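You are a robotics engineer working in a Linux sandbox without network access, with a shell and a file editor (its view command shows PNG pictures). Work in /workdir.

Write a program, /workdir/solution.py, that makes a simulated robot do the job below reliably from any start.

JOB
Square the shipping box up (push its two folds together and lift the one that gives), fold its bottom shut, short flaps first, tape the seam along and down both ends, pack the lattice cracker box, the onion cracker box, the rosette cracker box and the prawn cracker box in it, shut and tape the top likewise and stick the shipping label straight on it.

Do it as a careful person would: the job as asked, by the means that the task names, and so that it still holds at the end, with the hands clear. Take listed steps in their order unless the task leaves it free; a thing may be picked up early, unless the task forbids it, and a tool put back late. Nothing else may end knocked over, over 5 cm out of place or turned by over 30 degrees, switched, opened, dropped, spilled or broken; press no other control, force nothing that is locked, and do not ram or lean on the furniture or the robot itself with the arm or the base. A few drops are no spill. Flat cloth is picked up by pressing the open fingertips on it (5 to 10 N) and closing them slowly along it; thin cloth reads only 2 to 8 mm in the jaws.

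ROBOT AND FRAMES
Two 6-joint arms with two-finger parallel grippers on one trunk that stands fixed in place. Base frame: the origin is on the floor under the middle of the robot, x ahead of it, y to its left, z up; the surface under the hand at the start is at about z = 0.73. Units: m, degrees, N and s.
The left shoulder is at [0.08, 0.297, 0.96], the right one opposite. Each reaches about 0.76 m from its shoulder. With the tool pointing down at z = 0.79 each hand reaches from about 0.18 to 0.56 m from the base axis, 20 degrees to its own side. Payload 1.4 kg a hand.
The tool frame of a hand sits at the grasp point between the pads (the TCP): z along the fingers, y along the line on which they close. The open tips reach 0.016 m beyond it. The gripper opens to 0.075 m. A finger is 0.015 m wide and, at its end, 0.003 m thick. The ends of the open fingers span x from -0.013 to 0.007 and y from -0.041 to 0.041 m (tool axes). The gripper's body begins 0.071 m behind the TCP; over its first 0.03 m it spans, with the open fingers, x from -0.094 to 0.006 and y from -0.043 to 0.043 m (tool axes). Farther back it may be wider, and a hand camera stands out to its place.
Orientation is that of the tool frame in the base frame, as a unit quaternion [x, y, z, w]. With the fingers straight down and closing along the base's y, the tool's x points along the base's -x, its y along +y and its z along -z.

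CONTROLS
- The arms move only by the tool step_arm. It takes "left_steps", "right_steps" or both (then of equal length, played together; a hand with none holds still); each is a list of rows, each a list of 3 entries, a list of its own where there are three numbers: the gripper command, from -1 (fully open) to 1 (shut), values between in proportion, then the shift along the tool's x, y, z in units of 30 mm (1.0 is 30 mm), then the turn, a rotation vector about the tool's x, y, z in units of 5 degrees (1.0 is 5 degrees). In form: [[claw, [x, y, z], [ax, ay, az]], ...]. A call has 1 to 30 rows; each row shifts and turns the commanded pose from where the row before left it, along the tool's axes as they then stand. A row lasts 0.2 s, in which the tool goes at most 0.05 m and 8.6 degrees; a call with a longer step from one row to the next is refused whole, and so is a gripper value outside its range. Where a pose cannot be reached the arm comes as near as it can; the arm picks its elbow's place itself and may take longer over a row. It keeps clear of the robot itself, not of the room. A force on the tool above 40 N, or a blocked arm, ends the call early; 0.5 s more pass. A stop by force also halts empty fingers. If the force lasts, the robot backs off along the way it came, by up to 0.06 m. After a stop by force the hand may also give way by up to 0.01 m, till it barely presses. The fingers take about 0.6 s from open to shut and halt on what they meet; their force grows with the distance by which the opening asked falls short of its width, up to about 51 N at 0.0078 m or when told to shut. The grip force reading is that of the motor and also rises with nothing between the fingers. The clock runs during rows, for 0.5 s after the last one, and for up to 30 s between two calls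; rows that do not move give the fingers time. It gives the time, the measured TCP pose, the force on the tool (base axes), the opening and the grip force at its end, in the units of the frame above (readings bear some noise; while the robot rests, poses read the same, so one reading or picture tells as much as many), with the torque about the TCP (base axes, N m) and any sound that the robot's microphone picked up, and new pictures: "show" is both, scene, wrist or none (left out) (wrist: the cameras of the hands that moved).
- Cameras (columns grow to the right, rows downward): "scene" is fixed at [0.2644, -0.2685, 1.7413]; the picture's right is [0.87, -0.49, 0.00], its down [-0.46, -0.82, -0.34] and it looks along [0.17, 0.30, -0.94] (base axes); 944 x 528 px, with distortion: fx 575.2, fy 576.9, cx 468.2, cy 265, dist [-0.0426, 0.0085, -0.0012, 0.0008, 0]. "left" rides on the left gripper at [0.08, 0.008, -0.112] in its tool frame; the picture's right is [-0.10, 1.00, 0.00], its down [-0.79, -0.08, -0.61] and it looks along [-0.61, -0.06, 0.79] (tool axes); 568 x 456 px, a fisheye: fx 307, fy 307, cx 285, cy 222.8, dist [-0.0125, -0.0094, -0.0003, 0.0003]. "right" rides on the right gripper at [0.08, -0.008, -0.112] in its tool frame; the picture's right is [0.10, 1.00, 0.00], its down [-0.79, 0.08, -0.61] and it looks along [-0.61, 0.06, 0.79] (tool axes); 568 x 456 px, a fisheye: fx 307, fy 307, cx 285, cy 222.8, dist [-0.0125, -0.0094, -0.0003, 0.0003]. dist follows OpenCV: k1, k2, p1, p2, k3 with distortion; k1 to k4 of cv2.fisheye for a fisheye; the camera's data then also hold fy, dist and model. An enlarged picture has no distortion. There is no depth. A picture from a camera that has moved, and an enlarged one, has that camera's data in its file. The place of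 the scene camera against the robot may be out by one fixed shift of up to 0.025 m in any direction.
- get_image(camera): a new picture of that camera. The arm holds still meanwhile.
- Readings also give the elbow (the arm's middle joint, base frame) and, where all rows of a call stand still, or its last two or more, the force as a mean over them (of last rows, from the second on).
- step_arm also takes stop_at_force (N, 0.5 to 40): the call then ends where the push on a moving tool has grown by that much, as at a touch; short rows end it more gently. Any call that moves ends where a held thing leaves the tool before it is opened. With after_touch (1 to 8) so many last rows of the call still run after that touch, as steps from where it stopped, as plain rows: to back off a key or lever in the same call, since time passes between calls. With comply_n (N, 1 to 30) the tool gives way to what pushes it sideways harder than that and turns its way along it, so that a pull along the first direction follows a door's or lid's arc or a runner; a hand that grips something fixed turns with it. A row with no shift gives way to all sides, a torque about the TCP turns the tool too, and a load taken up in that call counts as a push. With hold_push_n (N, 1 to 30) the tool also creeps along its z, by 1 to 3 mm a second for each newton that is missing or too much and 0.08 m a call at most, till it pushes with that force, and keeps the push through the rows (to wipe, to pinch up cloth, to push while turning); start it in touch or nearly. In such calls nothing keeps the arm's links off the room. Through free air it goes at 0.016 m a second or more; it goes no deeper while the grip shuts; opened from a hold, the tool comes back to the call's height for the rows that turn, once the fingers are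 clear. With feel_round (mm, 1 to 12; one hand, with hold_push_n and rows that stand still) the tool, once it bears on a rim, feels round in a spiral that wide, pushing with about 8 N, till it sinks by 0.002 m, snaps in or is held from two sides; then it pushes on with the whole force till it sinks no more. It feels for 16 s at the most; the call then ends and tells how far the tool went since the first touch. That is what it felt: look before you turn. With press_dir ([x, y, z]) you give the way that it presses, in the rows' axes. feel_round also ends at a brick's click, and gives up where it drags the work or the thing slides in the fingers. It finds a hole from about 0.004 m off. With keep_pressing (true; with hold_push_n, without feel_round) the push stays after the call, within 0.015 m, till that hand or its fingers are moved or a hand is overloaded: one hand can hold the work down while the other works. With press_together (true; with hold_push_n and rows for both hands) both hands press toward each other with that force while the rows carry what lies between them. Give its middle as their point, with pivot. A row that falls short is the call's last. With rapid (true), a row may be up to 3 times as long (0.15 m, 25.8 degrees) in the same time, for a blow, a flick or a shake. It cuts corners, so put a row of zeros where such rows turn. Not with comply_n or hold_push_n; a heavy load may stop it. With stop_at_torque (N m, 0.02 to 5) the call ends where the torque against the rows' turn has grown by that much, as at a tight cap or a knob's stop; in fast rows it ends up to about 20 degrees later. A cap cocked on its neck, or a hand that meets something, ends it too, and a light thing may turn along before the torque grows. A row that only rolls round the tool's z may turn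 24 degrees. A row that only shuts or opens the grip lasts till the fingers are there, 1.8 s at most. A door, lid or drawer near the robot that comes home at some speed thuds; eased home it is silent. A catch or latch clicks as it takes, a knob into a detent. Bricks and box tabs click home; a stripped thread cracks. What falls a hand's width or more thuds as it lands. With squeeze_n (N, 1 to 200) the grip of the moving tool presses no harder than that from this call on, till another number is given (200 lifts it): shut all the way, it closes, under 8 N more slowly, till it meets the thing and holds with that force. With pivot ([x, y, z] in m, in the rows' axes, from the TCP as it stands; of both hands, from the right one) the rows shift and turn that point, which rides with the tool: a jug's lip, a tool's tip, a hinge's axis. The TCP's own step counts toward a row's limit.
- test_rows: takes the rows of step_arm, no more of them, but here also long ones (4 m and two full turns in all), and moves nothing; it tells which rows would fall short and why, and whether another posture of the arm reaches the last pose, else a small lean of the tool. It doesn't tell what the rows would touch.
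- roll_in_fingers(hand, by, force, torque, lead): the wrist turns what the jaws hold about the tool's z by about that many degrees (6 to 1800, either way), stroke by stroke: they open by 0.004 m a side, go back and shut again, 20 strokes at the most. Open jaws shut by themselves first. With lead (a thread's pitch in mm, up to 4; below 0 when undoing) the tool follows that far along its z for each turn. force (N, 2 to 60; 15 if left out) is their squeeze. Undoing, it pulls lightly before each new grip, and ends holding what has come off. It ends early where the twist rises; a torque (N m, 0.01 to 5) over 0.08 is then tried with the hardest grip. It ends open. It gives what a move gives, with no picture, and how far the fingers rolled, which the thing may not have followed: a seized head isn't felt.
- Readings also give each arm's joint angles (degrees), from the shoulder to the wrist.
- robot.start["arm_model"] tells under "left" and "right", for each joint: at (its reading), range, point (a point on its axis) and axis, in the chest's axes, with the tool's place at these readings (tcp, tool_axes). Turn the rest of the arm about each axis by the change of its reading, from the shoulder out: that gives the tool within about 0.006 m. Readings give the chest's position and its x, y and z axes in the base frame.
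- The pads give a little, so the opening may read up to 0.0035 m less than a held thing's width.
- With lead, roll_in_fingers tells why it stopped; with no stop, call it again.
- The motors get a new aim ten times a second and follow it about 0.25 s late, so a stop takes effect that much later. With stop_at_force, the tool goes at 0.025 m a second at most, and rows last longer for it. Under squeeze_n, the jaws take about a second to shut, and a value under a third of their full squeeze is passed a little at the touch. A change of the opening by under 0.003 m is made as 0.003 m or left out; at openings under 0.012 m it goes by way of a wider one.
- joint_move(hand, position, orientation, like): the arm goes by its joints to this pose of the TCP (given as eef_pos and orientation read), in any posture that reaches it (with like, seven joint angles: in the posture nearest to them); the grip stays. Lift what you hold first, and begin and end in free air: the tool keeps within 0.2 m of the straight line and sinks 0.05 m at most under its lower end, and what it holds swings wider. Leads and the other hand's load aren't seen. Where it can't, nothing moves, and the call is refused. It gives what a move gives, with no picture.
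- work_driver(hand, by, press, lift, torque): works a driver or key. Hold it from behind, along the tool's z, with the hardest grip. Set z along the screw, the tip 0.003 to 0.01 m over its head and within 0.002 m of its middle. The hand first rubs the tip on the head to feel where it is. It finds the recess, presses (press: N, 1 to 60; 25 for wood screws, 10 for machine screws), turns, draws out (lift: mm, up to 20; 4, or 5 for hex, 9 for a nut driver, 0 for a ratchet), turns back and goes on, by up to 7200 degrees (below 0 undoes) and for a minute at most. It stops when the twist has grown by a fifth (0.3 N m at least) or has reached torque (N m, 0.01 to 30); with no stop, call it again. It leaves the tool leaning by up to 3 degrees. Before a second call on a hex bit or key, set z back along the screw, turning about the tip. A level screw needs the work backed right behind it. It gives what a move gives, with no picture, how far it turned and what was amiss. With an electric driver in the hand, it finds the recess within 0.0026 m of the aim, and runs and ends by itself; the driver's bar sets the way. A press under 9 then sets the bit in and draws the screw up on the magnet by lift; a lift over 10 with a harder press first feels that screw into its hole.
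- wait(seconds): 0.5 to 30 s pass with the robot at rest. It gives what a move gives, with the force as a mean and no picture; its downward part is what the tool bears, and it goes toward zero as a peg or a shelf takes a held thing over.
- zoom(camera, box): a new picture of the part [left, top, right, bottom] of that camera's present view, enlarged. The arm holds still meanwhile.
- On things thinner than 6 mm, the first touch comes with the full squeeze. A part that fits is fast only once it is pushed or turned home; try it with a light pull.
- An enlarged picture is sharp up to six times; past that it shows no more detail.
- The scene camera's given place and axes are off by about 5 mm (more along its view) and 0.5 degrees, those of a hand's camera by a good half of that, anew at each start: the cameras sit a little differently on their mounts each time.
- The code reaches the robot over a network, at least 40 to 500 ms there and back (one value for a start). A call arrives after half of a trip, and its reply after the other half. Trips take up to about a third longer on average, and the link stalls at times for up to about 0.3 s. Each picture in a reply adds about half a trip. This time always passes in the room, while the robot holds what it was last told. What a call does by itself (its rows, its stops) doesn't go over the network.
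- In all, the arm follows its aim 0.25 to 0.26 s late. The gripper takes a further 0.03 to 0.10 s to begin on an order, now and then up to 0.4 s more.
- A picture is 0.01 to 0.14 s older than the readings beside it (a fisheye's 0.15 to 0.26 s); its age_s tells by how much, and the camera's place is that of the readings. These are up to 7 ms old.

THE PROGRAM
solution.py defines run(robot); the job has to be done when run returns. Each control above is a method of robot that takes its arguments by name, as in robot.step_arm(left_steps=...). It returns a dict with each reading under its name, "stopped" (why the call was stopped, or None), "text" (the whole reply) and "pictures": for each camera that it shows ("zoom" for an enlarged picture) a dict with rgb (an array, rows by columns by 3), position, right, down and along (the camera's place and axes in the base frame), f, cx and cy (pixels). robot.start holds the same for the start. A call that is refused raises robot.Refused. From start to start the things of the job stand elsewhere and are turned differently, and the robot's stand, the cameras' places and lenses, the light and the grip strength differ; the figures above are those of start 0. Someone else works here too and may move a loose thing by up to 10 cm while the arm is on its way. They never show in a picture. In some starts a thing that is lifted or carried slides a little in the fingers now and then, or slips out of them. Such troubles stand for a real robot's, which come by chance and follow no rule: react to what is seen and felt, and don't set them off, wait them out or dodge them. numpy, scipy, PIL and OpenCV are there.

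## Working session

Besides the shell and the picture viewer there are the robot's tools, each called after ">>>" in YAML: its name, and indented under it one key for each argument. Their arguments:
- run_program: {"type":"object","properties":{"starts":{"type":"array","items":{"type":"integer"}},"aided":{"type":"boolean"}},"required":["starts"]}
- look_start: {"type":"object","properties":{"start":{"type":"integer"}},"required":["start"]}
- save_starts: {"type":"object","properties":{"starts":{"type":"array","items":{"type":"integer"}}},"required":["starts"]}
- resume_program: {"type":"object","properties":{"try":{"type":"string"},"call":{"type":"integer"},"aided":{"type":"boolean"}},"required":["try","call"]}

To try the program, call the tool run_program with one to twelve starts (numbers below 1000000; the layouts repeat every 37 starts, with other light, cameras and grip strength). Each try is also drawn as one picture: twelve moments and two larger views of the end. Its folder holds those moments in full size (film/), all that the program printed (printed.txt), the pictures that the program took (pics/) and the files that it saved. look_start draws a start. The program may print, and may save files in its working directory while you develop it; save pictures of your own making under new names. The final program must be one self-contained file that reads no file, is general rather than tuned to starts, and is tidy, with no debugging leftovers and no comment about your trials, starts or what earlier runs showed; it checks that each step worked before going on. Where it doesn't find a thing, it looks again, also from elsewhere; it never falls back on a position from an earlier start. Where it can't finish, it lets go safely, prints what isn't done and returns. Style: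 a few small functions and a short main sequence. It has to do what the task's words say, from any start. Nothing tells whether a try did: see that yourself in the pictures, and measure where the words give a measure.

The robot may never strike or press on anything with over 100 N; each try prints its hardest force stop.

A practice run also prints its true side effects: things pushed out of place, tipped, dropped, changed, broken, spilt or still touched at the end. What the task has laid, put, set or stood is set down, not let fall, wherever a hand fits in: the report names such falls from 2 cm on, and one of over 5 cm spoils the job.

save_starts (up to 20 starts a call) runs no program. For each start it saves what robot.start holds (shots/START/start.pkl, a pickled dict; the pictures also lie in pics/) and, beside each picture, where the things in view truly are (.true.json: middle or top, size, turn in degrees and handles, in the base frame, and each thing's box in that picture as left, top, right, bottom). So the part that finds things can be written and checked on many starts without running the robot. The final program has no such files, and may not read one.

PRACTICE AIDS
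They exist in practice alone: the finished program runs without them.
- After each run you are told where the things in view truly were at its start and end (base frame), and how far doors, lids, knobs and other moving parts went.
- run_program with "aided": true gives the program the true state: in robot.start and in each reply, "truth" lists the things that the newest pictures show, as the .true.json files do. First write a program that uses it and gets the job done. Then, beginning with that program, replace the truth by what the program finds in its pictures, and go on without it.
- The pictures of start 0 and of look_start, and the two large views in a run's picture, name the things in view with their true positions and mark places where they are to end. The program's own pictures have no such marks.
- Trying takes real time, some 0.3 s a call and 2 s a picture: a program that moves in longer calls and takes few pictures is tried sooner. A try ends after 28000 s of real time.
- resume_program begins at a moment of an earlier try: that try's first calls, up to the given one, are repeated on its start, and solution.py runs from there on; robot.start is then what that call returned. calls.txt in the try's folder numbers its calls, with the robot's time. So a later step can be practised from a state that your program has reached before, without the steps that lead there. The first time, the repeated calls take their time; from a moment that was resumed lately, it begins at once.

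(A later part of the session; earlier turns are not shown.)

>>> run_program:
  starts: [300,301,302,303,304,305,306,307,308,309]

```text
start 300: the program ran to its end; ended at 1633 s after 818 calls; force stops 0; side effects: none; picture: runs/148_start300/film.png
truly, at the start (base frame, m): shipping box middle [0.415, -0.058, 0.732], turned -75.0 degrees; lattice cracker box middle [0.433, 0.164, 0.749], turned -99.0 degrees; shipping box inside top [0.372, -0.07, 0.813], turned -75.0 degrees; onion cracker box middle [0.453, 0.389, 0.749], turned -52.0 degrees; rosette cracker box middle [0.537, 0.143, 0.749], turned -73.0 degrees; prawn cracker box middle [0.607, 0.312, 0.749], turned -49.0 degrees; shipping label middle [0.648, 0.145, 0.805], turned -66.0 degrees; shipping box left bottom flap middle [0.323, -0.052, 0.738], turned to 0.0 degrees (shut 90.0, open 0.0); shipping box front bottom flap middle [0.327, -0.083, 0.732], turned to 0.0 degrees (shut 90.0, open 0.0); shipping box left wall middle [0.407, -0.029, 0.738], turned to 2.0 degrees (shut 90.0, open 0.0); shipping box back bottom flap middle [0.369, -0.237, 0.741], turned to 0.0 degrees (shut 90.0, open 0.0); shipping box left top flap middle [0.491, -0.006, 0.738], turned to 0.0 degrees (shut 90.0, open 0.0); shipping box front top flap middle [0.503, -0.034, 0.732], turned to 0.0 degrees (shut 90.0, open 0.0); shipping box back wall middle [0.457, -0.212, 0.741], turned to 178.0 degrees (shut 90.0, open 0.0); shipping box back top flap middle [0.546, -0.188, 0.741], turned to 0.0 degrees (shut 90.0, open 0.0); label feeder middle [0.672, 0.156, 0.767], turned -66.0 degrees
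truly, at the end (base frame, m): shipping box middle [0.515, -0.075, 0.782], turned -42.0 degrees; shipping label middle [0.486, -0.106, 0.835], turned -132.0 degrees
truly, parts that move: shipping box left bottom flap turns from 90 (shut) to 0 (open) degrees: 0 at the start, 0 to 167.6 on the way, 89.7 at the end; shipping box front bottom flap turns from 90 (shut) to 0 (open) degrees: 0 at the start, -6.9 to 90.3 on the way, 90 at the end; shipping box left wall turns from 90 (shut) to 0 (open) degrees: 2 at the start, 2 to 111.1 on the way, 91.6 at the end; shipping box back bottom flap turns from 90 (shut) to 0 (open) degrees: 0 at the start, -5.1 to 90.3 on the way, 90 at the end; shipping box left top flap turns from 90 (shut) to 0 (open) degrees: 0 at the start, -1.2 to 168.8 on the way, 91 at the end; shipping box front top flap turns from 90 (shut) to 0 (open) degrees: 0 at the start, -5.5 to 90.3 on the way, 90.3 at the end; shipping box back wall turns from 90 (shut) to 0 (open) degrees: 178 at the start, 68.9 to 178 on the way, 88.4 at the end; shipping box back top flap turns from 90 (shut) to 0 (open) degrees: 0 at the start, -8.5 to 90.3 on the way, 89.8 at the end

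start 301: the program ran to its end; ended at 96 s after 55 calls; force stops 0; side effects: none; picture: runs/148_start301/film.png
truly, at the start (base frame, m): shipping box middle [0.468, -0.085, 0.732], turned -72.0 degrees; lattice cracker box middle [0.423, 0.102, 0.749], turned -65.0 degrees; shipping box inside top [0.426, -0.099, 0.813], turned -72.0 degrees; onion cracker box middle [0.45, 0.246, 0.749], turned 88.0 degrees; rosette cracker box middle [0.555, 0.097, 0.749], turned -18.0 degrees; prawn cracker box middle [0.473, 0.348, 0.749], turned 3.0 degrees; shipping label middle [0.675, 0.216, 0.805], turned -64.0 degrees; shipping box left bottom flap middle [0.376, -0.083, 0.738], turned to 0.0 degrees (shut 90.0, open 0.0); shipping box front bottom flap middle [0.381, -0.113, 0.732], turned to 0.0 degrees (shut 90.0, open 0.0); shipping box left wall middle [0.459, -0.057, 0.738], turned to 2.0 degrees (shut 90.0, open 0.0); shipping box back bottom flap middle [0.43, -0.265, 0.741], turned to 0.0 degrees (shut 90.0, open 0.0); shipping box left top flap middle [0.542, -0.03, 0.738], turned to 0.0 degrees (shut 90.0, open 0.0); label feeder middle [0.699, 0.227, 0.767], turned -64.0 degrees; shipping box front top flap middle [0.555, -0.057, 0.732], turned to 0.0 degrees (shut 90.0, open 0.0); shipping box back wall middle [0.517, -0.237, 0.741], turned to 178.0 degrees (shut 90.0, open 0.0)
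truly, at the end (base frame, m): shipping box middle [0.468, -0.085, 0.732], turned -72.0 degrees; lattice cracker box middle [0.423, 0.102, 0.749], turned -65.0 degrees; shipping box inside top [0.426, -0.099, 0.813], turned -72.0 degrees; onion cracker box middle [0.45, 0.246, 0.749], turned 88.0 degrees; rosette cracker box middle [0.555, 0.097, 0.749], turned -18.0 degrees; prawn cracker box middle [0.473, 0.348, 0.749], turned 3.0 degrees; shipping label middle [0.675, 0.216, 0.805], turned -64.0 degrees
truly, parts that move: shipping box left bottom flap turns from 90 (shut) to 0 (open) degrees: 0 at the start, 0 to 0 on the way, 0 at the end; shipping box front bottom flap turns from 90 (shut) to 0 (open) degrees: 0 at the start, 0 to 0 on the way, 0 at the end; shipping box left wall turns from 90 (shut) to 0 (open) degrees: 2 at the start, 2 to 2 on the way, 2 at the end; shipping box back bottom flap turns from 90 (shut) to 0 (open) degrees: 0 at the start, 0 to 0 on the way, 0 at the end; shipping box left top flap turns from 90 (shut) to 0 (open) degrees: 0 at the start, 0 to 0 on the way, 0 at the end; shipping box front top flap turns from 90 (shut) to 0 (open) degrees: 0 at the start, 0 to 0 on the way, 0 at the end; shipping box back wall turns from 90 (shut) to 0 (open) degrees: 178 at the start, 178 to 178 on the way, 178 at the end; shipping box back top flap turns from 90 (shut) to 0 (open) degrees: 0 at the start, 0 to 0 on the way, 0 at the end
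Trouble in survey: the left camera does not show the things
Trouble in survey: 'table'
Not done: make room, unfold, stand up, fold short flaps, fold long flaps, tape seam, turn over, pack, fold short flaps, fold long flaps, tape seam, take label, stick label, tidy up, check label

start 302: the program ran to its end; ended at 2626 s after 1562 calls; force stops 2, the hardest at 40 N; side effects: none; picture: runs/148_start302/film.png
truly, at the start (base frame, m): lattice cracker box middle [0.333, 0.018, 0.749], turned -116.0 degrees; shipping box inside top [0.32, -0.213, 0.813], turned -164.0 degrees; onion cracker box middle [0.468, 0.074, 0.749], turned -124.0 degrees; rosette cracker box middle [0.457, -0.051, 0.749], turned -135.0 degrees; prawn cracker box middle [0.656, -0.026, 0.749], turned 165.0 degrees; shipping label middle [0.562, -0.119, 0.805], turned -130.0 degrees; shipping box left wall middle [0.361, -0.247, 0.738], turned to 2.0 degrees (shut 90.0, open 0.0); shipping box left bottom flap middle [0.338, -0.163, 0.738], turned to 0.0 degrees (shut 90.0, open 0.0); shipping box front bottom flap middle [0.308, -0.168, 0.732], turned to 0.0 degrees (shut 90.0, open 0.0); shipping box left top flap middle [0.385, -0.332, 0.738], turned to 0.0 degrees (shut 90.0, open 0.0); shipping box front top flap middle [0.357, -0.344, 0.732], turned to 0.0 degrees (shut 90.0, open 0.0); shipping box back wall middle [0.178, -0.299, 0.741], turned to 178.0 degrees (shut 90.0, open 0.0); shipping box back bottom flap middle [0.154, -0.211, 0.741], turned to 0.0 degrees (shut 90.0, open 0.0); shipping box back top flap middle [0.203, -0.387, 0.741], turned to 0.0 degrees (shut 90.0, open 0.0); shipping box right bottom flap middle [0.126, -0.223, 0.735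], turned to -0.0 degrees (shut 90.0, open 0.0); label feeder middle [0.582, -0.136, 0.767], turned -130.0 degrees
truly, at the end (base frame, m): shipping box middle [0.44, -0.09, 0.782], turned -37.0 degrees; shipping label middle [0.41, -0.131, 0.835], turned -128.0 degrees; red tape gun middle [0.035, -0.514, 0.759], turned -15.0 degrees; leaflet middle [0.472, -0.601, 0.863], turned -136.0 degrees; shipping box back wall middle [0.337, -0.218, 0.782], turned to 88.5 degrees (shut 90.0, open 0.0)
truly, parts that move: shipping box left wall turns from 90 (shut) to 0 (open) degrees: 2 at the start, 2 to 110.4 on the way, 91.5 at the end; shipping box left bottom flap turns from 90 (shut) to 0 (open) degrees: 0 at the start, -2.2 to 144.6 on the way, 89.7 at the end; shipping box front bottom flap turns from 90 (shut) to 0 (open) degrees: 0 at the start, -9.5 to 90.3 on the way, 90 at the end; shipping box left top flap turns from 90 (shut) to 0 (open) degrees: 0 at the start, -1.3 to 169.2 on the way, 90 at the end; shipping box front top flap turns from 90 (shut) to 0 (open) degrees: 0 at the start, -2.9 to 90 on the way, 90 at the end; shipping box back wall turns from 90 (shut) to 0 (open) degrees: 178 at the start, 69.6 to 178 on the way, 88.5 at the end; shipping box back bottom flap turns from 90 (shut) to 0 (open) degrees: 0 at the start, -7 to 90 on the way, 90 at the end; shipping box back top flap turns from 90 (shut) to 0 (open) degrees: 0 at the start, -8.4 to 90.3 on the way, 89.8 at the end
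Trouble in unfold: the flat box would not open
Trouble in unfold: the flat box would not open

start 303: the program ran to its end; ended at 1473 s after 867 calls; force stops 0; side effects: none; picture: runs/148_start303/film.png
truly, at the start (base frame, m): lattice cracker box middle [0.281, 0.165, 0.749], turned 89.0 degrees; shipping box inside top [0.427, -0.017, 0.813], turned -126.0 degrees; onion cracker box middle [0.279, 0.308, 0.749], turned 77.0 degrees; rosette cracker box middle [0.432, 0.175, 0.749], turned -72.0 degrees; prawn cracker box middle [0.408, 0.31, 0.749], turned -113.0 degrees; shipping label middle [0.552, 0.203, 0.805], turned -100.0 degrees; shipping box back bottom flap middle [0.296, -0.12, 0.741], turned to 0.0 degrees (shut 90.0, open 0.0); shipping box right bottom flap middle [0.282, -0.147, 0.735], turned to -0.0 degrees (shut 90.0, open 0.0); shipping box front bottom flap middle [0.389, 0.01, 0.732], turned to 0.0 degrees (shut 90.0, open 0.0); shipping box left bottom flap middle [0.41, 0.032, 0.738], turned to 0.0 degrees (shut 90.0, open 0.0); shipping box back wall middle [0.37, -0.173, 0.741], turned to 178.0 degrees (shut 90.0, open 0.0); shipping box left wall middle [0.481, -0.019, 0.738], turned to 2.0 degrees (shut 90.0, open 0.0); shipping box back top flap middle [0.444, -0.226, 0.741], turned to 0.0 degrees (shut 90.0, open 0.0); shipping box front top flap middle [0.538, -0.097, 0.732], turned to 0.0 degrees (shut 90.0, open 0.0); shipping box left top flap middle [0.552, -0.07, 0.738], turned to 0.0 degrees (shut 90.0, open 0.0); label feeder middle [0.577, 0.198, 0.767], turned -100.0 degrees
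truly, at the end (base frame, m): shipping box middle [0.525, -0.077, 0.782], turned -42.0 degrees; lattice cracker box middle [0.542, -0.142, 0.794], turned 138.0 degrees; prawn cracker box middle [0.54, -0.143, 0.756], turned 137.0 degrees; shipping label middle [0.552, 0.203, 0.805], turned -100.0 degrees; label feeder middle [0.577, 0.198, 0.767], turned -100.0 degrees
truly, parts that move: shipping box back bottom flap turns from 90 (shut) to 0 (open) degrees: 0 at the start, -5.2 to 90.3 on the way, 90 at the end; shipping box right bottom flap turns from 90 (shut) to 0 (open) degrees: -0 at the start, -0 to 147.4 on the way, 89.7 at the end; shipping box front bottom flap turns from 90 (shut) to 0 (open) degrees: 0 at the start, -7.5 to 90.3 on the way, 90 at the end; shipping box left bottom flap turns from 90 (shut) to 0 (open) degrees: 0 at the start, 0 to 165.8 on the way, 89.7 at the end; shipping box back wall turns from 90 (shut) to 0 (open) degrees: 178 at the start, 71.1 to 178 on the way, 88.2 at the end; shipping box left wall turns from 90 (shut) to 0 (open) degrees: 2 at the start, 2 to 108.9 on the way, 91.8 at the end; shipping box back top flap turns from 90 (shut) to 0 (open) degrees: 0 at the start, -8.5 to 90.3 on the way, 53.3 at the end; shipping box front top flap turns from 90 (shut) to 0 (open) degrees: 0 at the start, -4.3 to 89.5 on the way, 52.2 at the end
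Trouble in tape_seam: the gun was not found
Trouble in recover: the gun was not found
Trouble in recover: the gun was not found
Trouble in recover: the gun was not found
Not done: tape seam, take label, stick label, tidy up, check label

start 304: the program ran to its end; ended at 1715 s after 1088 calls; force stops 0; side effects: none; picture: runs/148_start304/film.png
truly, at the start (base frame, m): shipping box middle [0.487, -0.112, 0.732], turned -61.0 degrees; lattice cracker box middle [0.383, 0.096, 0.749], turned -2.0 degrees; shipping box inside top [0.448, -0.134, 0.813], turned -61.0 degrees; onion cracker box middle [0.408, 0.229, 0.749], turned -55.0 degrees; rosette cracker box middle [0.49, 0.093, 0.749], turned -77.0 degrees; prawn cracker box middle [0.517, 0.21, 0.749], turned 75.0 degrees; shipping label middle [0.617, 0.159, 0.805], turned -91.0 degrees; shipping box left bottom flap middle [0.396, -0.128, 0.738], turned to 0.0 degrees (shut 90.0, open 0.0); shipping box front bottom flap middle [0.407, -0.156, 0.732], turned to 0.0 degrees (shut 90.0, open 0.0); shipping box left wall middle [0.472, -0.086, 0.738], turned to 2.0 degrees (shut 90.0, open 0.0); shipping box left top flap middle [0.549, -0.044, 0.738], turned to 0.0 degrees (shut 90.0, open 0.0); shipping box back bottom flap middle [0.483, -0.296, 0.741], turned to 0.0 degrees (shut 90.0, open 0.0); shipping box front top flap middle [0.567, -0.068, 0.732], turned to 0.0 degrees (shut 90.0, open 0.0); shipping box back wall middle [0.564, -0.252, 0.741], turned to 178.0 degrees (shut 90.0, open 0.0); shipping box back top flap middle [0.644, -0.209, 0.741], turned to 0.0 degrees (shut 90.0, open 0.0); label feeder middle [0.643, 0.159, 0.767], turned -91.0 degrees
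truly, at the end (base frame, m): shipping box middle [0.534, -0.07, 0.782], turned -40.0 degrees; shipping label middle [0.506, -0.105, 0.835], turned -130.0 degrees
truly, parts that move: shipping box left bottom flap turns from 90 (shut) to 0 (open) degrees: 0 at the start, 0 to 165.1 on the way, 89.7 at the end; shipping box front bottom flap turns from 90 (shut) to 0 (open) degrees: 0 at the start, -7 to 90.3 on the way, 90 at the end; shipping box left wall turns from 90 (shut) to 0 (open) degrees: 2 at the start, 2 to 109.1 on the way, 88.8 at the end; shipping box left top flap turns from 90 (shut) to 0 (open) degrees: 0 at the start, -1.1 to 168.4 on the way, 89.9 at the end; shipping box back bottom flap turns from 90 (shut) to 0 (open) degrees: 0 at the start, -5 to 90.3 on the way, 90 at the end; shipping box front top flap turns from 90 (shut) to 0 (open) degrees: 0 at the start, -6.3 to 90.3 on the way, 90.2 at the end; shipping box back wall turns from 90 (shut) to 0 (open) degrees: 178 at the start, 70.9 to 178 on the way, 91.2 at the end; shipping box back top flap turns from 90 (shut) to 0 (open) degrees: 0 at the start, -6.5 to 90.3 on the way, 90 at the end

start 305: the program ran to its end; ended at 1162 s after 764 calls; force stops 0; side effects: prawn cracker box was let fall 4 cm into its place; picture: runs/148_start305/film.png
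truly, at the start (base frame, m): shipping box middle [0.46, -0.169, 0.732], turned -108.0 degrees; lattice cracker box middle [0.551, 0.015, 0.749], turned -160.0 degrees; shipping box inside top [0.417, -0.156, 0.813], turned -108.0 degrees; onion cracker box middle [0.649, 0.267, 0.749], turned 136.0 degrees; rosette cracker box middle [0.613, 0.101, 0.749], turned -60.0 degrees; prawn cracker box middle [0.752, 0.114, 0.749], turned -6.0 degrees; shipping label middle [0.718, -0.053, 0.805], turned -123.0 degrees; shipping box left bottom flap middle [0.386, -0.114, 0.738], turned to 0.0 degrees (shut 90.0, open 0.0); shipping box front bottom flap middle [0.373, -0.141, 0.732], turned to 0.0 degrees (shut 90.0, open 0.0); shipping box left wall middle [0.469, -0.141, 0.738], turned to 2.0 degrees (shut 90.0, open 0.0); shipping box back bottom flap middle [0.324, -0.293, 0.741], turned to 0.0 degrees (shut 90.0, open 0.0); shipping box back wall middle [0.411, -0.321, 0.741], turned to 178.0 degrees (shut 90.0, open 0.0); shipping box left top flap middle [0.552, -0.167, 0.738], turned to 0.0 degrees (shut 90.0, open 0.0); shipping box front top flap middle [0.547, -0.197, 0.732], turned to 0.0 degrees (shut 90.0, open 0.0); shipping box back top flap middle [0.498, -0.349, 0.741], turned to 0.0 degrees (shut 90.0, open 0.0); red tape gun middle [0.248, -0.459, 0.759], turned -22.0 degrees
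truly, at the end (base frame, m): shipping box middle [0.52, -0.043, 0.782], turned -81.0 degrees; lattice cracker box middle [0.418, -0.114, 0.756], turned 97.0 degrees; shipping box inside top [0.439, -0.056, 0.738], turned -81.0 degrees; onion cracker box middle [0.481, -0.107, 0.794], turned 101.0 degrees; rosette cracker box middle [0.49, -0.1, 0.756], turned -82.0 degrees; prawn cracker box middle [0.683, 0.154, 0.772], turned 147.0 degrees; shipping label middle [0.718, -0.053, 0.805], turned -123.0 degrees; shipping box right top flap middle [0.457, -0.166, 0.87], turned to -1.0 degrees (shut 90.0, open 0.0); shipping box left top flap middle [0.421, 0.056, 0.87], turned to -0.8 degrees (shut 90.0, open 0.0); shipping box back top flap middle [0.357, -0.068, 0.874], turned to -1.2 degrees (shut 90.0, open 0.0); shipping box right wall middle [0.457, -0.166, 0.782], turned to 90.5 degrees (shut 90.0, open 0.0); shipping box left wall middle [0.421, 0.055, 0.782], turned to 90.5 degrees (shut 90.0, open 0.0); shipping box back wall middle [0.358, -0.067, 0.783], turned to 89.5 degrees (shut 90.0, open 0.0); red tape gun middle [0.127, -0.593, 0.759], turned -30.0 degrees; shipping box right bottom flap middle [0.451, -0.125, 0.735], turned to 89.7 degrees (shut 90.0, open 0.0); shipping box back bottom flap middle [0.398, -0.061, 0.732], turned to 90.0 degrees (shut 90.0, open 0.0)
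truly, parts that move: shipping box left bottom flap turns from 90 (shut) to 0 (open) degrees: 0 at the start, 0 to 166.6 on the way, 89.7 at the end; shipping box front bottom flap turns from 90 (shut) to 0 (open) degrees: 0 at the start, -7.8 to 90.3 on the way, 90 at the end; shipping box left wall turns from 90 (shut) to 0 (open) degrees: 2 at the start, 2 to 111.2 on the way, 90.5 at the end; shipping box back bottom flap turns from 90 (shut) to 0 (open) degrees: 0 at the start, -5.5 to 90.3 on the way, 90 at the end; shipping box back wall turns from 90 (shut) to 0 (open) degrees: 178 at the start, 68.8 to 178 on the way, 89.5 at the end; shipping box left top flap turns from 90 (shut) to 0 (open) degrees: 0 at the start, -1.3 to 0 on the way, -0.8 at the end; shipping box front top flap turns from 90 (shut) to 0 (open) degrees: 0 at the start, -6.2 to 11.8 on the way, -1.3 at the end; shipping box back top flap turns from 90 (shut) to 0 (open) degrees: 0 at the start, -4.7 to 4.2 on the way, -1.2 at the end
Trouble in pack: the prawn cracker box could not be packed
Trouble in pack: the prawn cracker box could not be packed
Trouble in pack: the prawn cracker box could not be packed
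Trouble in pack: the prawn cracker box could not be packed
Trouble in pack: the prawn cracker box could not be packed
Trouble in pack: the prawn cracker box could not be packed
Trouble in pack: the prawn cracker box could not be packed
Trouble in pack: the prawn cracker box could not be packed
Not done: turn over, pack, fold short flaps, fold long flaps, tape seam, take label, stick label, tidy up, check label

start 306: the program ran to its end; ended at 1318 s after 907 calls; force stops 0; side effects: none; picture: runs/148_start306/film.png
truly, at the start (base frame, m): shipping box middle [0.333, -0.133, 0.732], turned -78.0 degrees; lattice cracker box middle [0.272, 0.068, 0.749], turned 106.0 degrees; shipping box inside top [0.289, -0.143, 0.813], turned -78.0 degrees; onion cracker box middle [0.258, 0.289, 0.749], turned -92.0 degrees; rosette cracker box middle [0.394, 0.226, 0.749], turned -19.0 degrees; prawn cracker box middle [0.378, 0.101, 0.749], turned -8.0 degrees; shipping label middle [0.561, 0.074, 0.805], turned -67.0 degrees; shipping box left bottom flap middle [0.241, -0.123, 0.738], turned to 0.0 degrees (shut 90.0, open 0.0); shipping box left wall middle [0.326, -0.104, 0.738], turned to 2.0 degrees (shut 90.0, open 0.0); shipping box front bottom flap middle [0.244, -0.153, 0.732], turned to 0.0 degrees (shut 90.0, open 0.0); shipping box left top flap middle [0.412, -0.085, 0.738], turned to 0.0 degrees (shut 90.0, open 0.0); shipping box front top flap middle [0.422, -0.114, 0.732], turned to 0.0 degrees (shut 90.0, open 0.0); shipping box back bottom flap middle [0.277, -0.309, 0.741], turned to 0.0 degrees (shut 90.0, open 0.0); shipping box back wall middle [0.367, -0.29, 0.741], turned to 178.0 degrees (shut 90.0, open 0.0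); shipping box back top flap middle [0.456, -0.27, 0.741], turned to 0.0 degrees (shut 90.0, open 0.0); label feeder middle [0.585, 0.084, 0.767], turned -67.0 degrees
truly, at the end (base frame, m): shipping box middle [0.477, -0.135, 0.782], turned -60.0 degrees; shipping label middle [0.437, -0.161, 0.835], turned -153.0 degrees; red tape gun middle [0.396, -0.481, 0.759], turned 6.0 degrees
truly, parts that move: shipping box left bottom flap turns from 90 (shut) to 0 (open) degrees: 0 at the start, 0 to 163 on the way, 89.7 at the end; shipping box left wall turns from 90 (shut) to 0 (open) degrees: 2 at the start, 2 to 110.9 on the way, 91.7 at the end; shipping box front bottom flap turns from 90 (shut) to 0 (open) degrees: 0 at the start, -7.9 to 90.3 on the way, 90 at the end; shipping box left top flap turns from 90 (shut) to 0 (open) degrees: 0 at the start, -1.1 to 164.8 on the way, 90 at the end; shipping box front top flap turns from 90 (shut) to 0 (open) degrees: 0 at the start, -3.2 to 90.3 on the way, 90.3 at the end; shipping box back bottom flap turns from 90 (shut) to 0 (open) degrees: 0 at the start, -5.7 to 90.3 on the way, 90 at the end; shipping box back wall turns from 90 (shut) to 0 (open) degrees: 178 at the start, 69.1 to 178 on the way, 88.3 at the end; shipping box back top flap turns from 90 (shut) to 0 (open) degrees: 0 at the start, -8.5 to 90.3 on the way, 89.9 at the end
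Trouble in fold_long_flaps: the box is not where it should be
Trouble in fold_long_flaps: the left hand got no grip on the flap

start 307: the program ran to its end; ended at 1754 s after 1143 calls; force stops 0; side effects: none; picture: runs/148_start307/film.png
truly, at the start (base frame, m): shipping box middle [0.427, -0.158, 0.732], turned -75.0 degrees; lattice cracker box middle [0.337, 0.126, 0.749], turned 79.0 degrees; shipping box inside top [0.384, -0.17, 0.813], turned -75.0 degrees; onion cracker box middle [0.336, 0.259, 0.749], turned 59.0 degrees; rosette cracker box middle [0.486, 0.085, 0.749], turned 176.0 degrees; prawn cracker box middle [0.449, 0.225, 0.749], turned -26.0 degrees; shipping label middle [0.606, 0.197, 0.805], turned -80.0 degrees; shipping box left bottom flap middle [0.335, -0.152, 0.738], turned to 0.0 degrees (shut 90.0, open 0.0); shipping box front bottom flap middle [0.339, -0.182, 0.732], turned to 0.0 degrees (shut 90.0, open 0.0); shipping box left wall middle [0.419, -0.129, 0.738], turned to 2.0 degrees (shut 90.0, open 0.0); shipping box left top flap middle [0.504, -0.106, 0.738], turned to 0.0 degrees (shut 90.0, open 0.0); shipping box front top flap middle [0.515, -0.134, 0.732], turned to 0.0 degrees (shut 90.0, open 0.0); shipping box back bottom flap middle [0.381, -0.336, 0.741], turned to 0.0 degrees (shut 90.0, open 0.0); shipping box back wall middle [0.469, -0.312, 0.741], turned to 178.0 degrees (shut 90.0, open 0.0); label feeder middle [0.632, 0.202, 0.767], turned -80.0 degrees
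truly, at the end (base frame, m): shipping box middle [0.52, -0.098, 0.782], turned -49.0 degrees; shipping box inside top [0.458, -0.152, 0.738], turned -49.0 degrees; onion cracker box middle [0.531, -0.165, 0.756], turned -48.0 degrees; rosette cracker box middle [0.471, -0.218, 0.794], turned 133.0 degrees; prawn cracker box middle [0.526, -0.166, 0.794], turned -42.0 degrees; shipping label middle [0.606, 0.197, 0.805], turned -80.0 degrees; shipping box back top flap middle [0.42, -0.183, 0.857], turned to 53.3 degrees (shut 90.0, open 0.0); shipping box back wall middle [0.395, -0.204, 0.782], turned to 89.4 degrees (shut 90.0, open 0.0); shipping box left wall middle [0.384, -0.067, 0.782], turned to 90.6 degrees (shut 90.0, open 0.0); shipping box left top flap middle [0.41, -0.098, 0.831], turned to 87.9 degrees (shut 90.0, open 0.0); shipping box right top flap middle [0.505, -0.204, 0.831], turned to 87.8 degrees (shut 90.0, open 0.0); shipping box back bottom flap middle [0.426, -0.177, 0.732], turned to 90.0 degrees (shut 90.0, open 0.0); label feeder middle [0.632, 0.202, 0.767], turned -80.0 degrees; shipping box right wall middle [0.531, -0.235, 0.782], turned to 90.6 degrees (shut 90.0, open 0.0); shipping box front top flap middle [0.496, -0.119, 0.858], turned to 51.9 degrees (shut 90.0, open 0.0); shipping box right bottom flap middle [0.505, -0.204, 0.735], turned to 89.7 degrees (shut 90.0, open 0.0)
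truly, parts that move: shipping box left bottom flap turns from 90 (shut) to 0 (open) degrees: 0 at the start, 0 to 164.4 on the way, 89.7 at the end; shipping box front bottom flap turns from 90 (shut) to 0 (open) degrees: 0 at the start, -8 to 90.3 on the way, 90 at the end; shipping box left wall turns from 90 (shut) to 0 (open) degrees: 2 at the start, 2 to 108.9 on the way, 90.6 at the end; shipping box left top flap turns from 90 (shut) to 0 (open) degrees: 0 at the start, -1.2 to 165.4 on the way, 87.9 at the end; shipping box front top flap turns from 90 (shut) to 0 (open) degrees: 0 at the start, -3.9 to 90.3 on the way, 51.9 at the end; shipping box back bottom flap turns from 90 (shut) to 0 (open) degrees: 0 at the start, -5.3 to 90.3 on the way, 90 at the end; shipping box back wall turns from 90 (shut) to 0 (open) degrees: 178 at the start, 71.1 to 178 on the way, 89.4 at the end; shipping box back top flap turns from 90 (shut) to 0 (open) degrees: 0 at the start, -8.5 to 90.3 on the way, 53.3 at the end
Trouble in tape_seam: the gun was not found
Trouble in tape_seam: the tape gun could not be taken up
Trouble in tape_seam: the tape gun could not be taken up
Trouble in tape_seam: the tape gun could not be taken up
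Trouble in tape_seam: the tape gun could not be taken up
Trouble in tape_seam: the tape gun could not be taken up
Trouble in tape_seam: the tape gun could not be taken up
Trouble in tape_seam: the tape gun could not be taken up
Not done: fold long flaps, tape seam, take label, stick label, tidy up, check label

start 308: the program ran to its end; ended at 1451 s after 991 calls; force stops 0; side effects: none; picture: runs/148_start308/film.png
truly, at the start (base frame, m): shipping box middle [0.43, -0.101, 0.732], turned 3.0 degrees; lattice cracker box middle [0.322, 0.098, 0.749], turned -18.0 degrees; shipping box inside top [0.432, -0.146, 0.813], turned 3.0 degrees; onion cracker box middle [0.322, 0.27, 0.749], turned -113.0 degrees; rosette cracker box middle [0.508, 0.105, 0.749], turned 57.0 degrees; prawn cracker box middle [0.545, 0.288, 0.749], turned 37.0 degrees; shipping label middle [0.644, 0.121, 0.805], turned -88.0 degrees; shipping box left wall middle [0.4, -0.103, 0.738], turned to 2.0 degrees (shut 90.0, open 0.0); shipping box left bottom flap middle [0.404, -0.19, 0.738], turned to 0.0 degrees (shut 90.0, open 0.0); shipping box left top flap middle [0.395, -0.015, 0.738], turned to 0.0 degrees (shut 90.0, open 0.0); shipping box front bottom flap middle [0.435, -0.192, 0.732], turned to 0.0 degrees (shut 90.0, open 0.0); shipping box front top flap middle [0.425, -0.01, 0.732], turned to 0.0 degrees (shut 90.0, open 0.0); shipping box back wall middle [0.589, -0.092, 0.741], turned to 178.0 degrees (shut 90.0, open 0.0); shipping box back bottom flap middle [0.594, -0.184, 0.741], turned to 0.0 degrees (shut 90.0, open 0.0); shipping box back top flap middle [0.584, -0.001, 0.741], turned to 0.0 degrees (shut 90.0, open 0.0); red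 tape gun middle [0.534, -0.392, 0.759], turned 29.0 degrees
truly, at the end (base frame, m): shipping box middle [0.528, -0.074, 0.782], turned -44.0 degrees; shipping label middle [0.5, -0.101, 0.835], turned -134.0 degrees
truly, parts that move: shipping box left wall turns from 90 (shut) to 0 (open) degrees: 2 at the start, 2 to 109.2 on the way, 91.3 at the end; shipping box left bottom flap turns from 90 (shut) to 0 (open) degrees: 0 at the start, 0 to 163.7 on the way, 89.7 at the end; shipping box left top flap turns from 90 (shut) to 0 (open) degrees: 0 at the start, -1.5 to 168.1 on the way, 90 at the end; shipping box front bottom flap turns from 90 (shut) to 0 (open) degrees: 0 at the start, -8.1 to 90.3 on the way, 90 at the end; shipping box front top flap turns from 90 (shut) to 0 (open) degrees: 0 at the start, -3.1 to 90.3 on the way, 90.3 at the end; shipping box back wall turns from 90 (shut) to 0 (open) degrees: 178 at the start, 70.8 to 178 on the way, 88.7 at the end; shipping box back bottom flap turns from 90 (shut) to 0 (open) degrees: 0 at the start, -6.3 to 90.3 on the way, 90 at the end; shipping box back top flap turns from 90 (shut) to 0 (open) degrees: 0 at the start, -7 to 90.3 on the way, 89.9 at the end
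Trouble in tape_seam: the tape does not run

start 309: the program ran to its end; ended at 1318 s after 839 calls; force stops 0; side effects: none; picture: runs/148_start309/film.png
truly, at the start (base frame, m): shipping box middle [0.5, -0.088, 0.732], turned -90.0 degrees; lattice cracker box middle [0.341, 0.084, 0.749], turned 92.0 degrees; shipping box inside top [0.455, -0.088, 0.813], turned -90.0 degrees; onion cracker box middle [0.418, 0.271, 0.749], turned -81.0 degrees; rosette cracker box middle [0.499, 0.101, 0.749], turned 15.0 degrees; prawn cracker box middle [0.505, 0.321, 0.749], turned 78.0 degrees; shipping label middle [0.625, 0.162, 0.805], turned -90.0 degrees; shipping box left bottom flap middle [0.413, -0.058, 0.738], turned to 0.0 degrees (shut 90.0, open 0.0); shipping box front bottom flap middle [0.409, -0.088, 0.732], turned to 0.0 degrees (shut 90.0, open 0.0); shipping box back bottom flap middle [0.409, -0.248, 0.741], turned to 0.0 degrees (shut 90.0, open 0.0); shipping box left wall middle [0.5, -0.058, 0.738], turned to 2.0 degrees (shut 90.0, open 0.0); label feeder middle [0.651, 0.162, 0.767], turned -90.0 degrees; shipping box back wall middle [0.5, -0.248, 0.741], turned to 178.0 degrees (shut 90.0, open 0.0); shipping box left top flap middle [0.587, -0.058, 0.738], turned to 0.0 degrees (shut 90.0, open 0.0); shipping box front top flap middle [0.591, -0.088, 0.732], turned to 0.0 degrees (shut 90.0, open 0.0)
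truly, at the end (base frame, m): shipping box middle [0.546, -0.071, 0.782], turned -41.0 degrees; shipping label middle [0.516, -0.099, 0.835], turned -130.0 degrees
truly, parts that move: shipping box left bottom flap turns from 90 (shut) to 0 (open) degrees: 0 at the start, 0 to 168.3 on the way, 89.7 at the end; shipping box front bottom flap turns from 90 (shut) to 0 (open) degrees: 0 at the start, -7.8 to 90.3 on the way, 90 at the end; shipping box back bottom flap turns from 90 (shut) to 0 (open) degrees: 0 at the start, -5.2 to 90.3 on the way, 90 at the end; shipping box left wall turns from 90 (shut) to 0 (open) degrees: 2 at the start, 2 to 103.4 on the way, 91.2 at the end; shipping box back wall turns from 90 (shut) to 0 (open) degrees: 178 at the start, 76.6 to 178 on the way, 88.8 at the end; shipping box left top flap turns from 90 (shut) to 0 (open) degrees: 0 at the start, -1.1 to 166.6 on the way, 90 at the end; shipping box front top flap turns from 90 (shut) to 0 (open) degrees: 0 at the start, -4 to 90.3 on the way, 90.3 at the end; shipping box back top flap turns from 90 (shut) to 0 (open) degrees: 0 at the start, -7.7 to 90.3 on the way, 89.9 at the end
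```

```bash
cd /workdir && ls runs/148_start301 runs/148_start301/pics | head -60 && cat runs/148_start301/calls.txt | cut -c1-150 | head -60
```

```text
runs/148_start301:
calls.txt
film
film.png
pics
printed.txt
solution.py

runs/148_start301/pics:
000_left.json
000_left.png
000_right.json
000_right.png
000_scene.json
000_scene.png
007_left.json
007_left.png
008_scene.json
008_scene.png
011_left.json
011_left.png
015_left.json
015_left.png
016_scene.json
016_scene.png
019_left.json
019_left.png
023_left.json
023_left.png
024_scene.json
024_scene.png
027_left.json
027_left.png
031_left.json
031_left.png
032_scene.json
032_scene.png
037_right.json
037_right.png
038_scene.json
038_scene.png
041_right.json
041_right.png
045_right.json
045_right.png
046_scene.json
046_scene.png
050_right.json
050_right.png
054_right.json
054_right.png
055_scene.json
055_scene.png
059_right.json
059_right.png
062_right.json
062_right.png
063_scene.json
063_scene.png
066_scene.json
1 3.0 s step_arm
2 8.1 s step_arm
3 13.7 s step_arm
4 14.8 s step_arm
5 14.9 s get_image
6 15.2 s get_image
7 18.7 s step_arm
8 19.8 s step_arm
9 20.0 s get_image
10 23.2 s step_arm
11 24.3 s step_arm
12 24.5 s get_image
13 24.7 s get_image
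14 27.9 s step_arm
15 29.0 s step_arm
16 29.1 s get_image
17 36.1 s step_arm
18 37.2 s step_arm
19 37.4 s get_image
20 37.6 s get_image
21 40.8 s step_arm
22 41.9 s step_arm
23 42.1 s get_image
24 45.3 s step_arm
25 46.4 s step_arm
26 46.6 s get_image
27 46.9 s get_image
28 50.2 s step_arm
29 55.7 s step_arm
30 56.8 s step_arm
31 56.9 s get_image
32 57.2 s get_image
33 60.4 s step_arm
34 61.4 s step_arm
35 61.5 s get_image
36 64.7 s step_arm
37 65.8 s step_arm
38 66.0 s get_image
39 66.2 s get_image
40 72.8 s step_arm
41 73.9 s step_arm
42 74.0 s get_image
43 78.2 s step_arm
44 79.2 s step_arm
45 79.5 s get_image
46 79.7 s get_image
47 84.1 s step_arm
48 85.1 s step_arm
49 85.3 s get_image
50 88.5 s step_arm
51 89.6 s step_arm
52 89.8 s get_image
53 90.0 s get_image
54 95.7 s step_arm
55 95.8 s get_image
```

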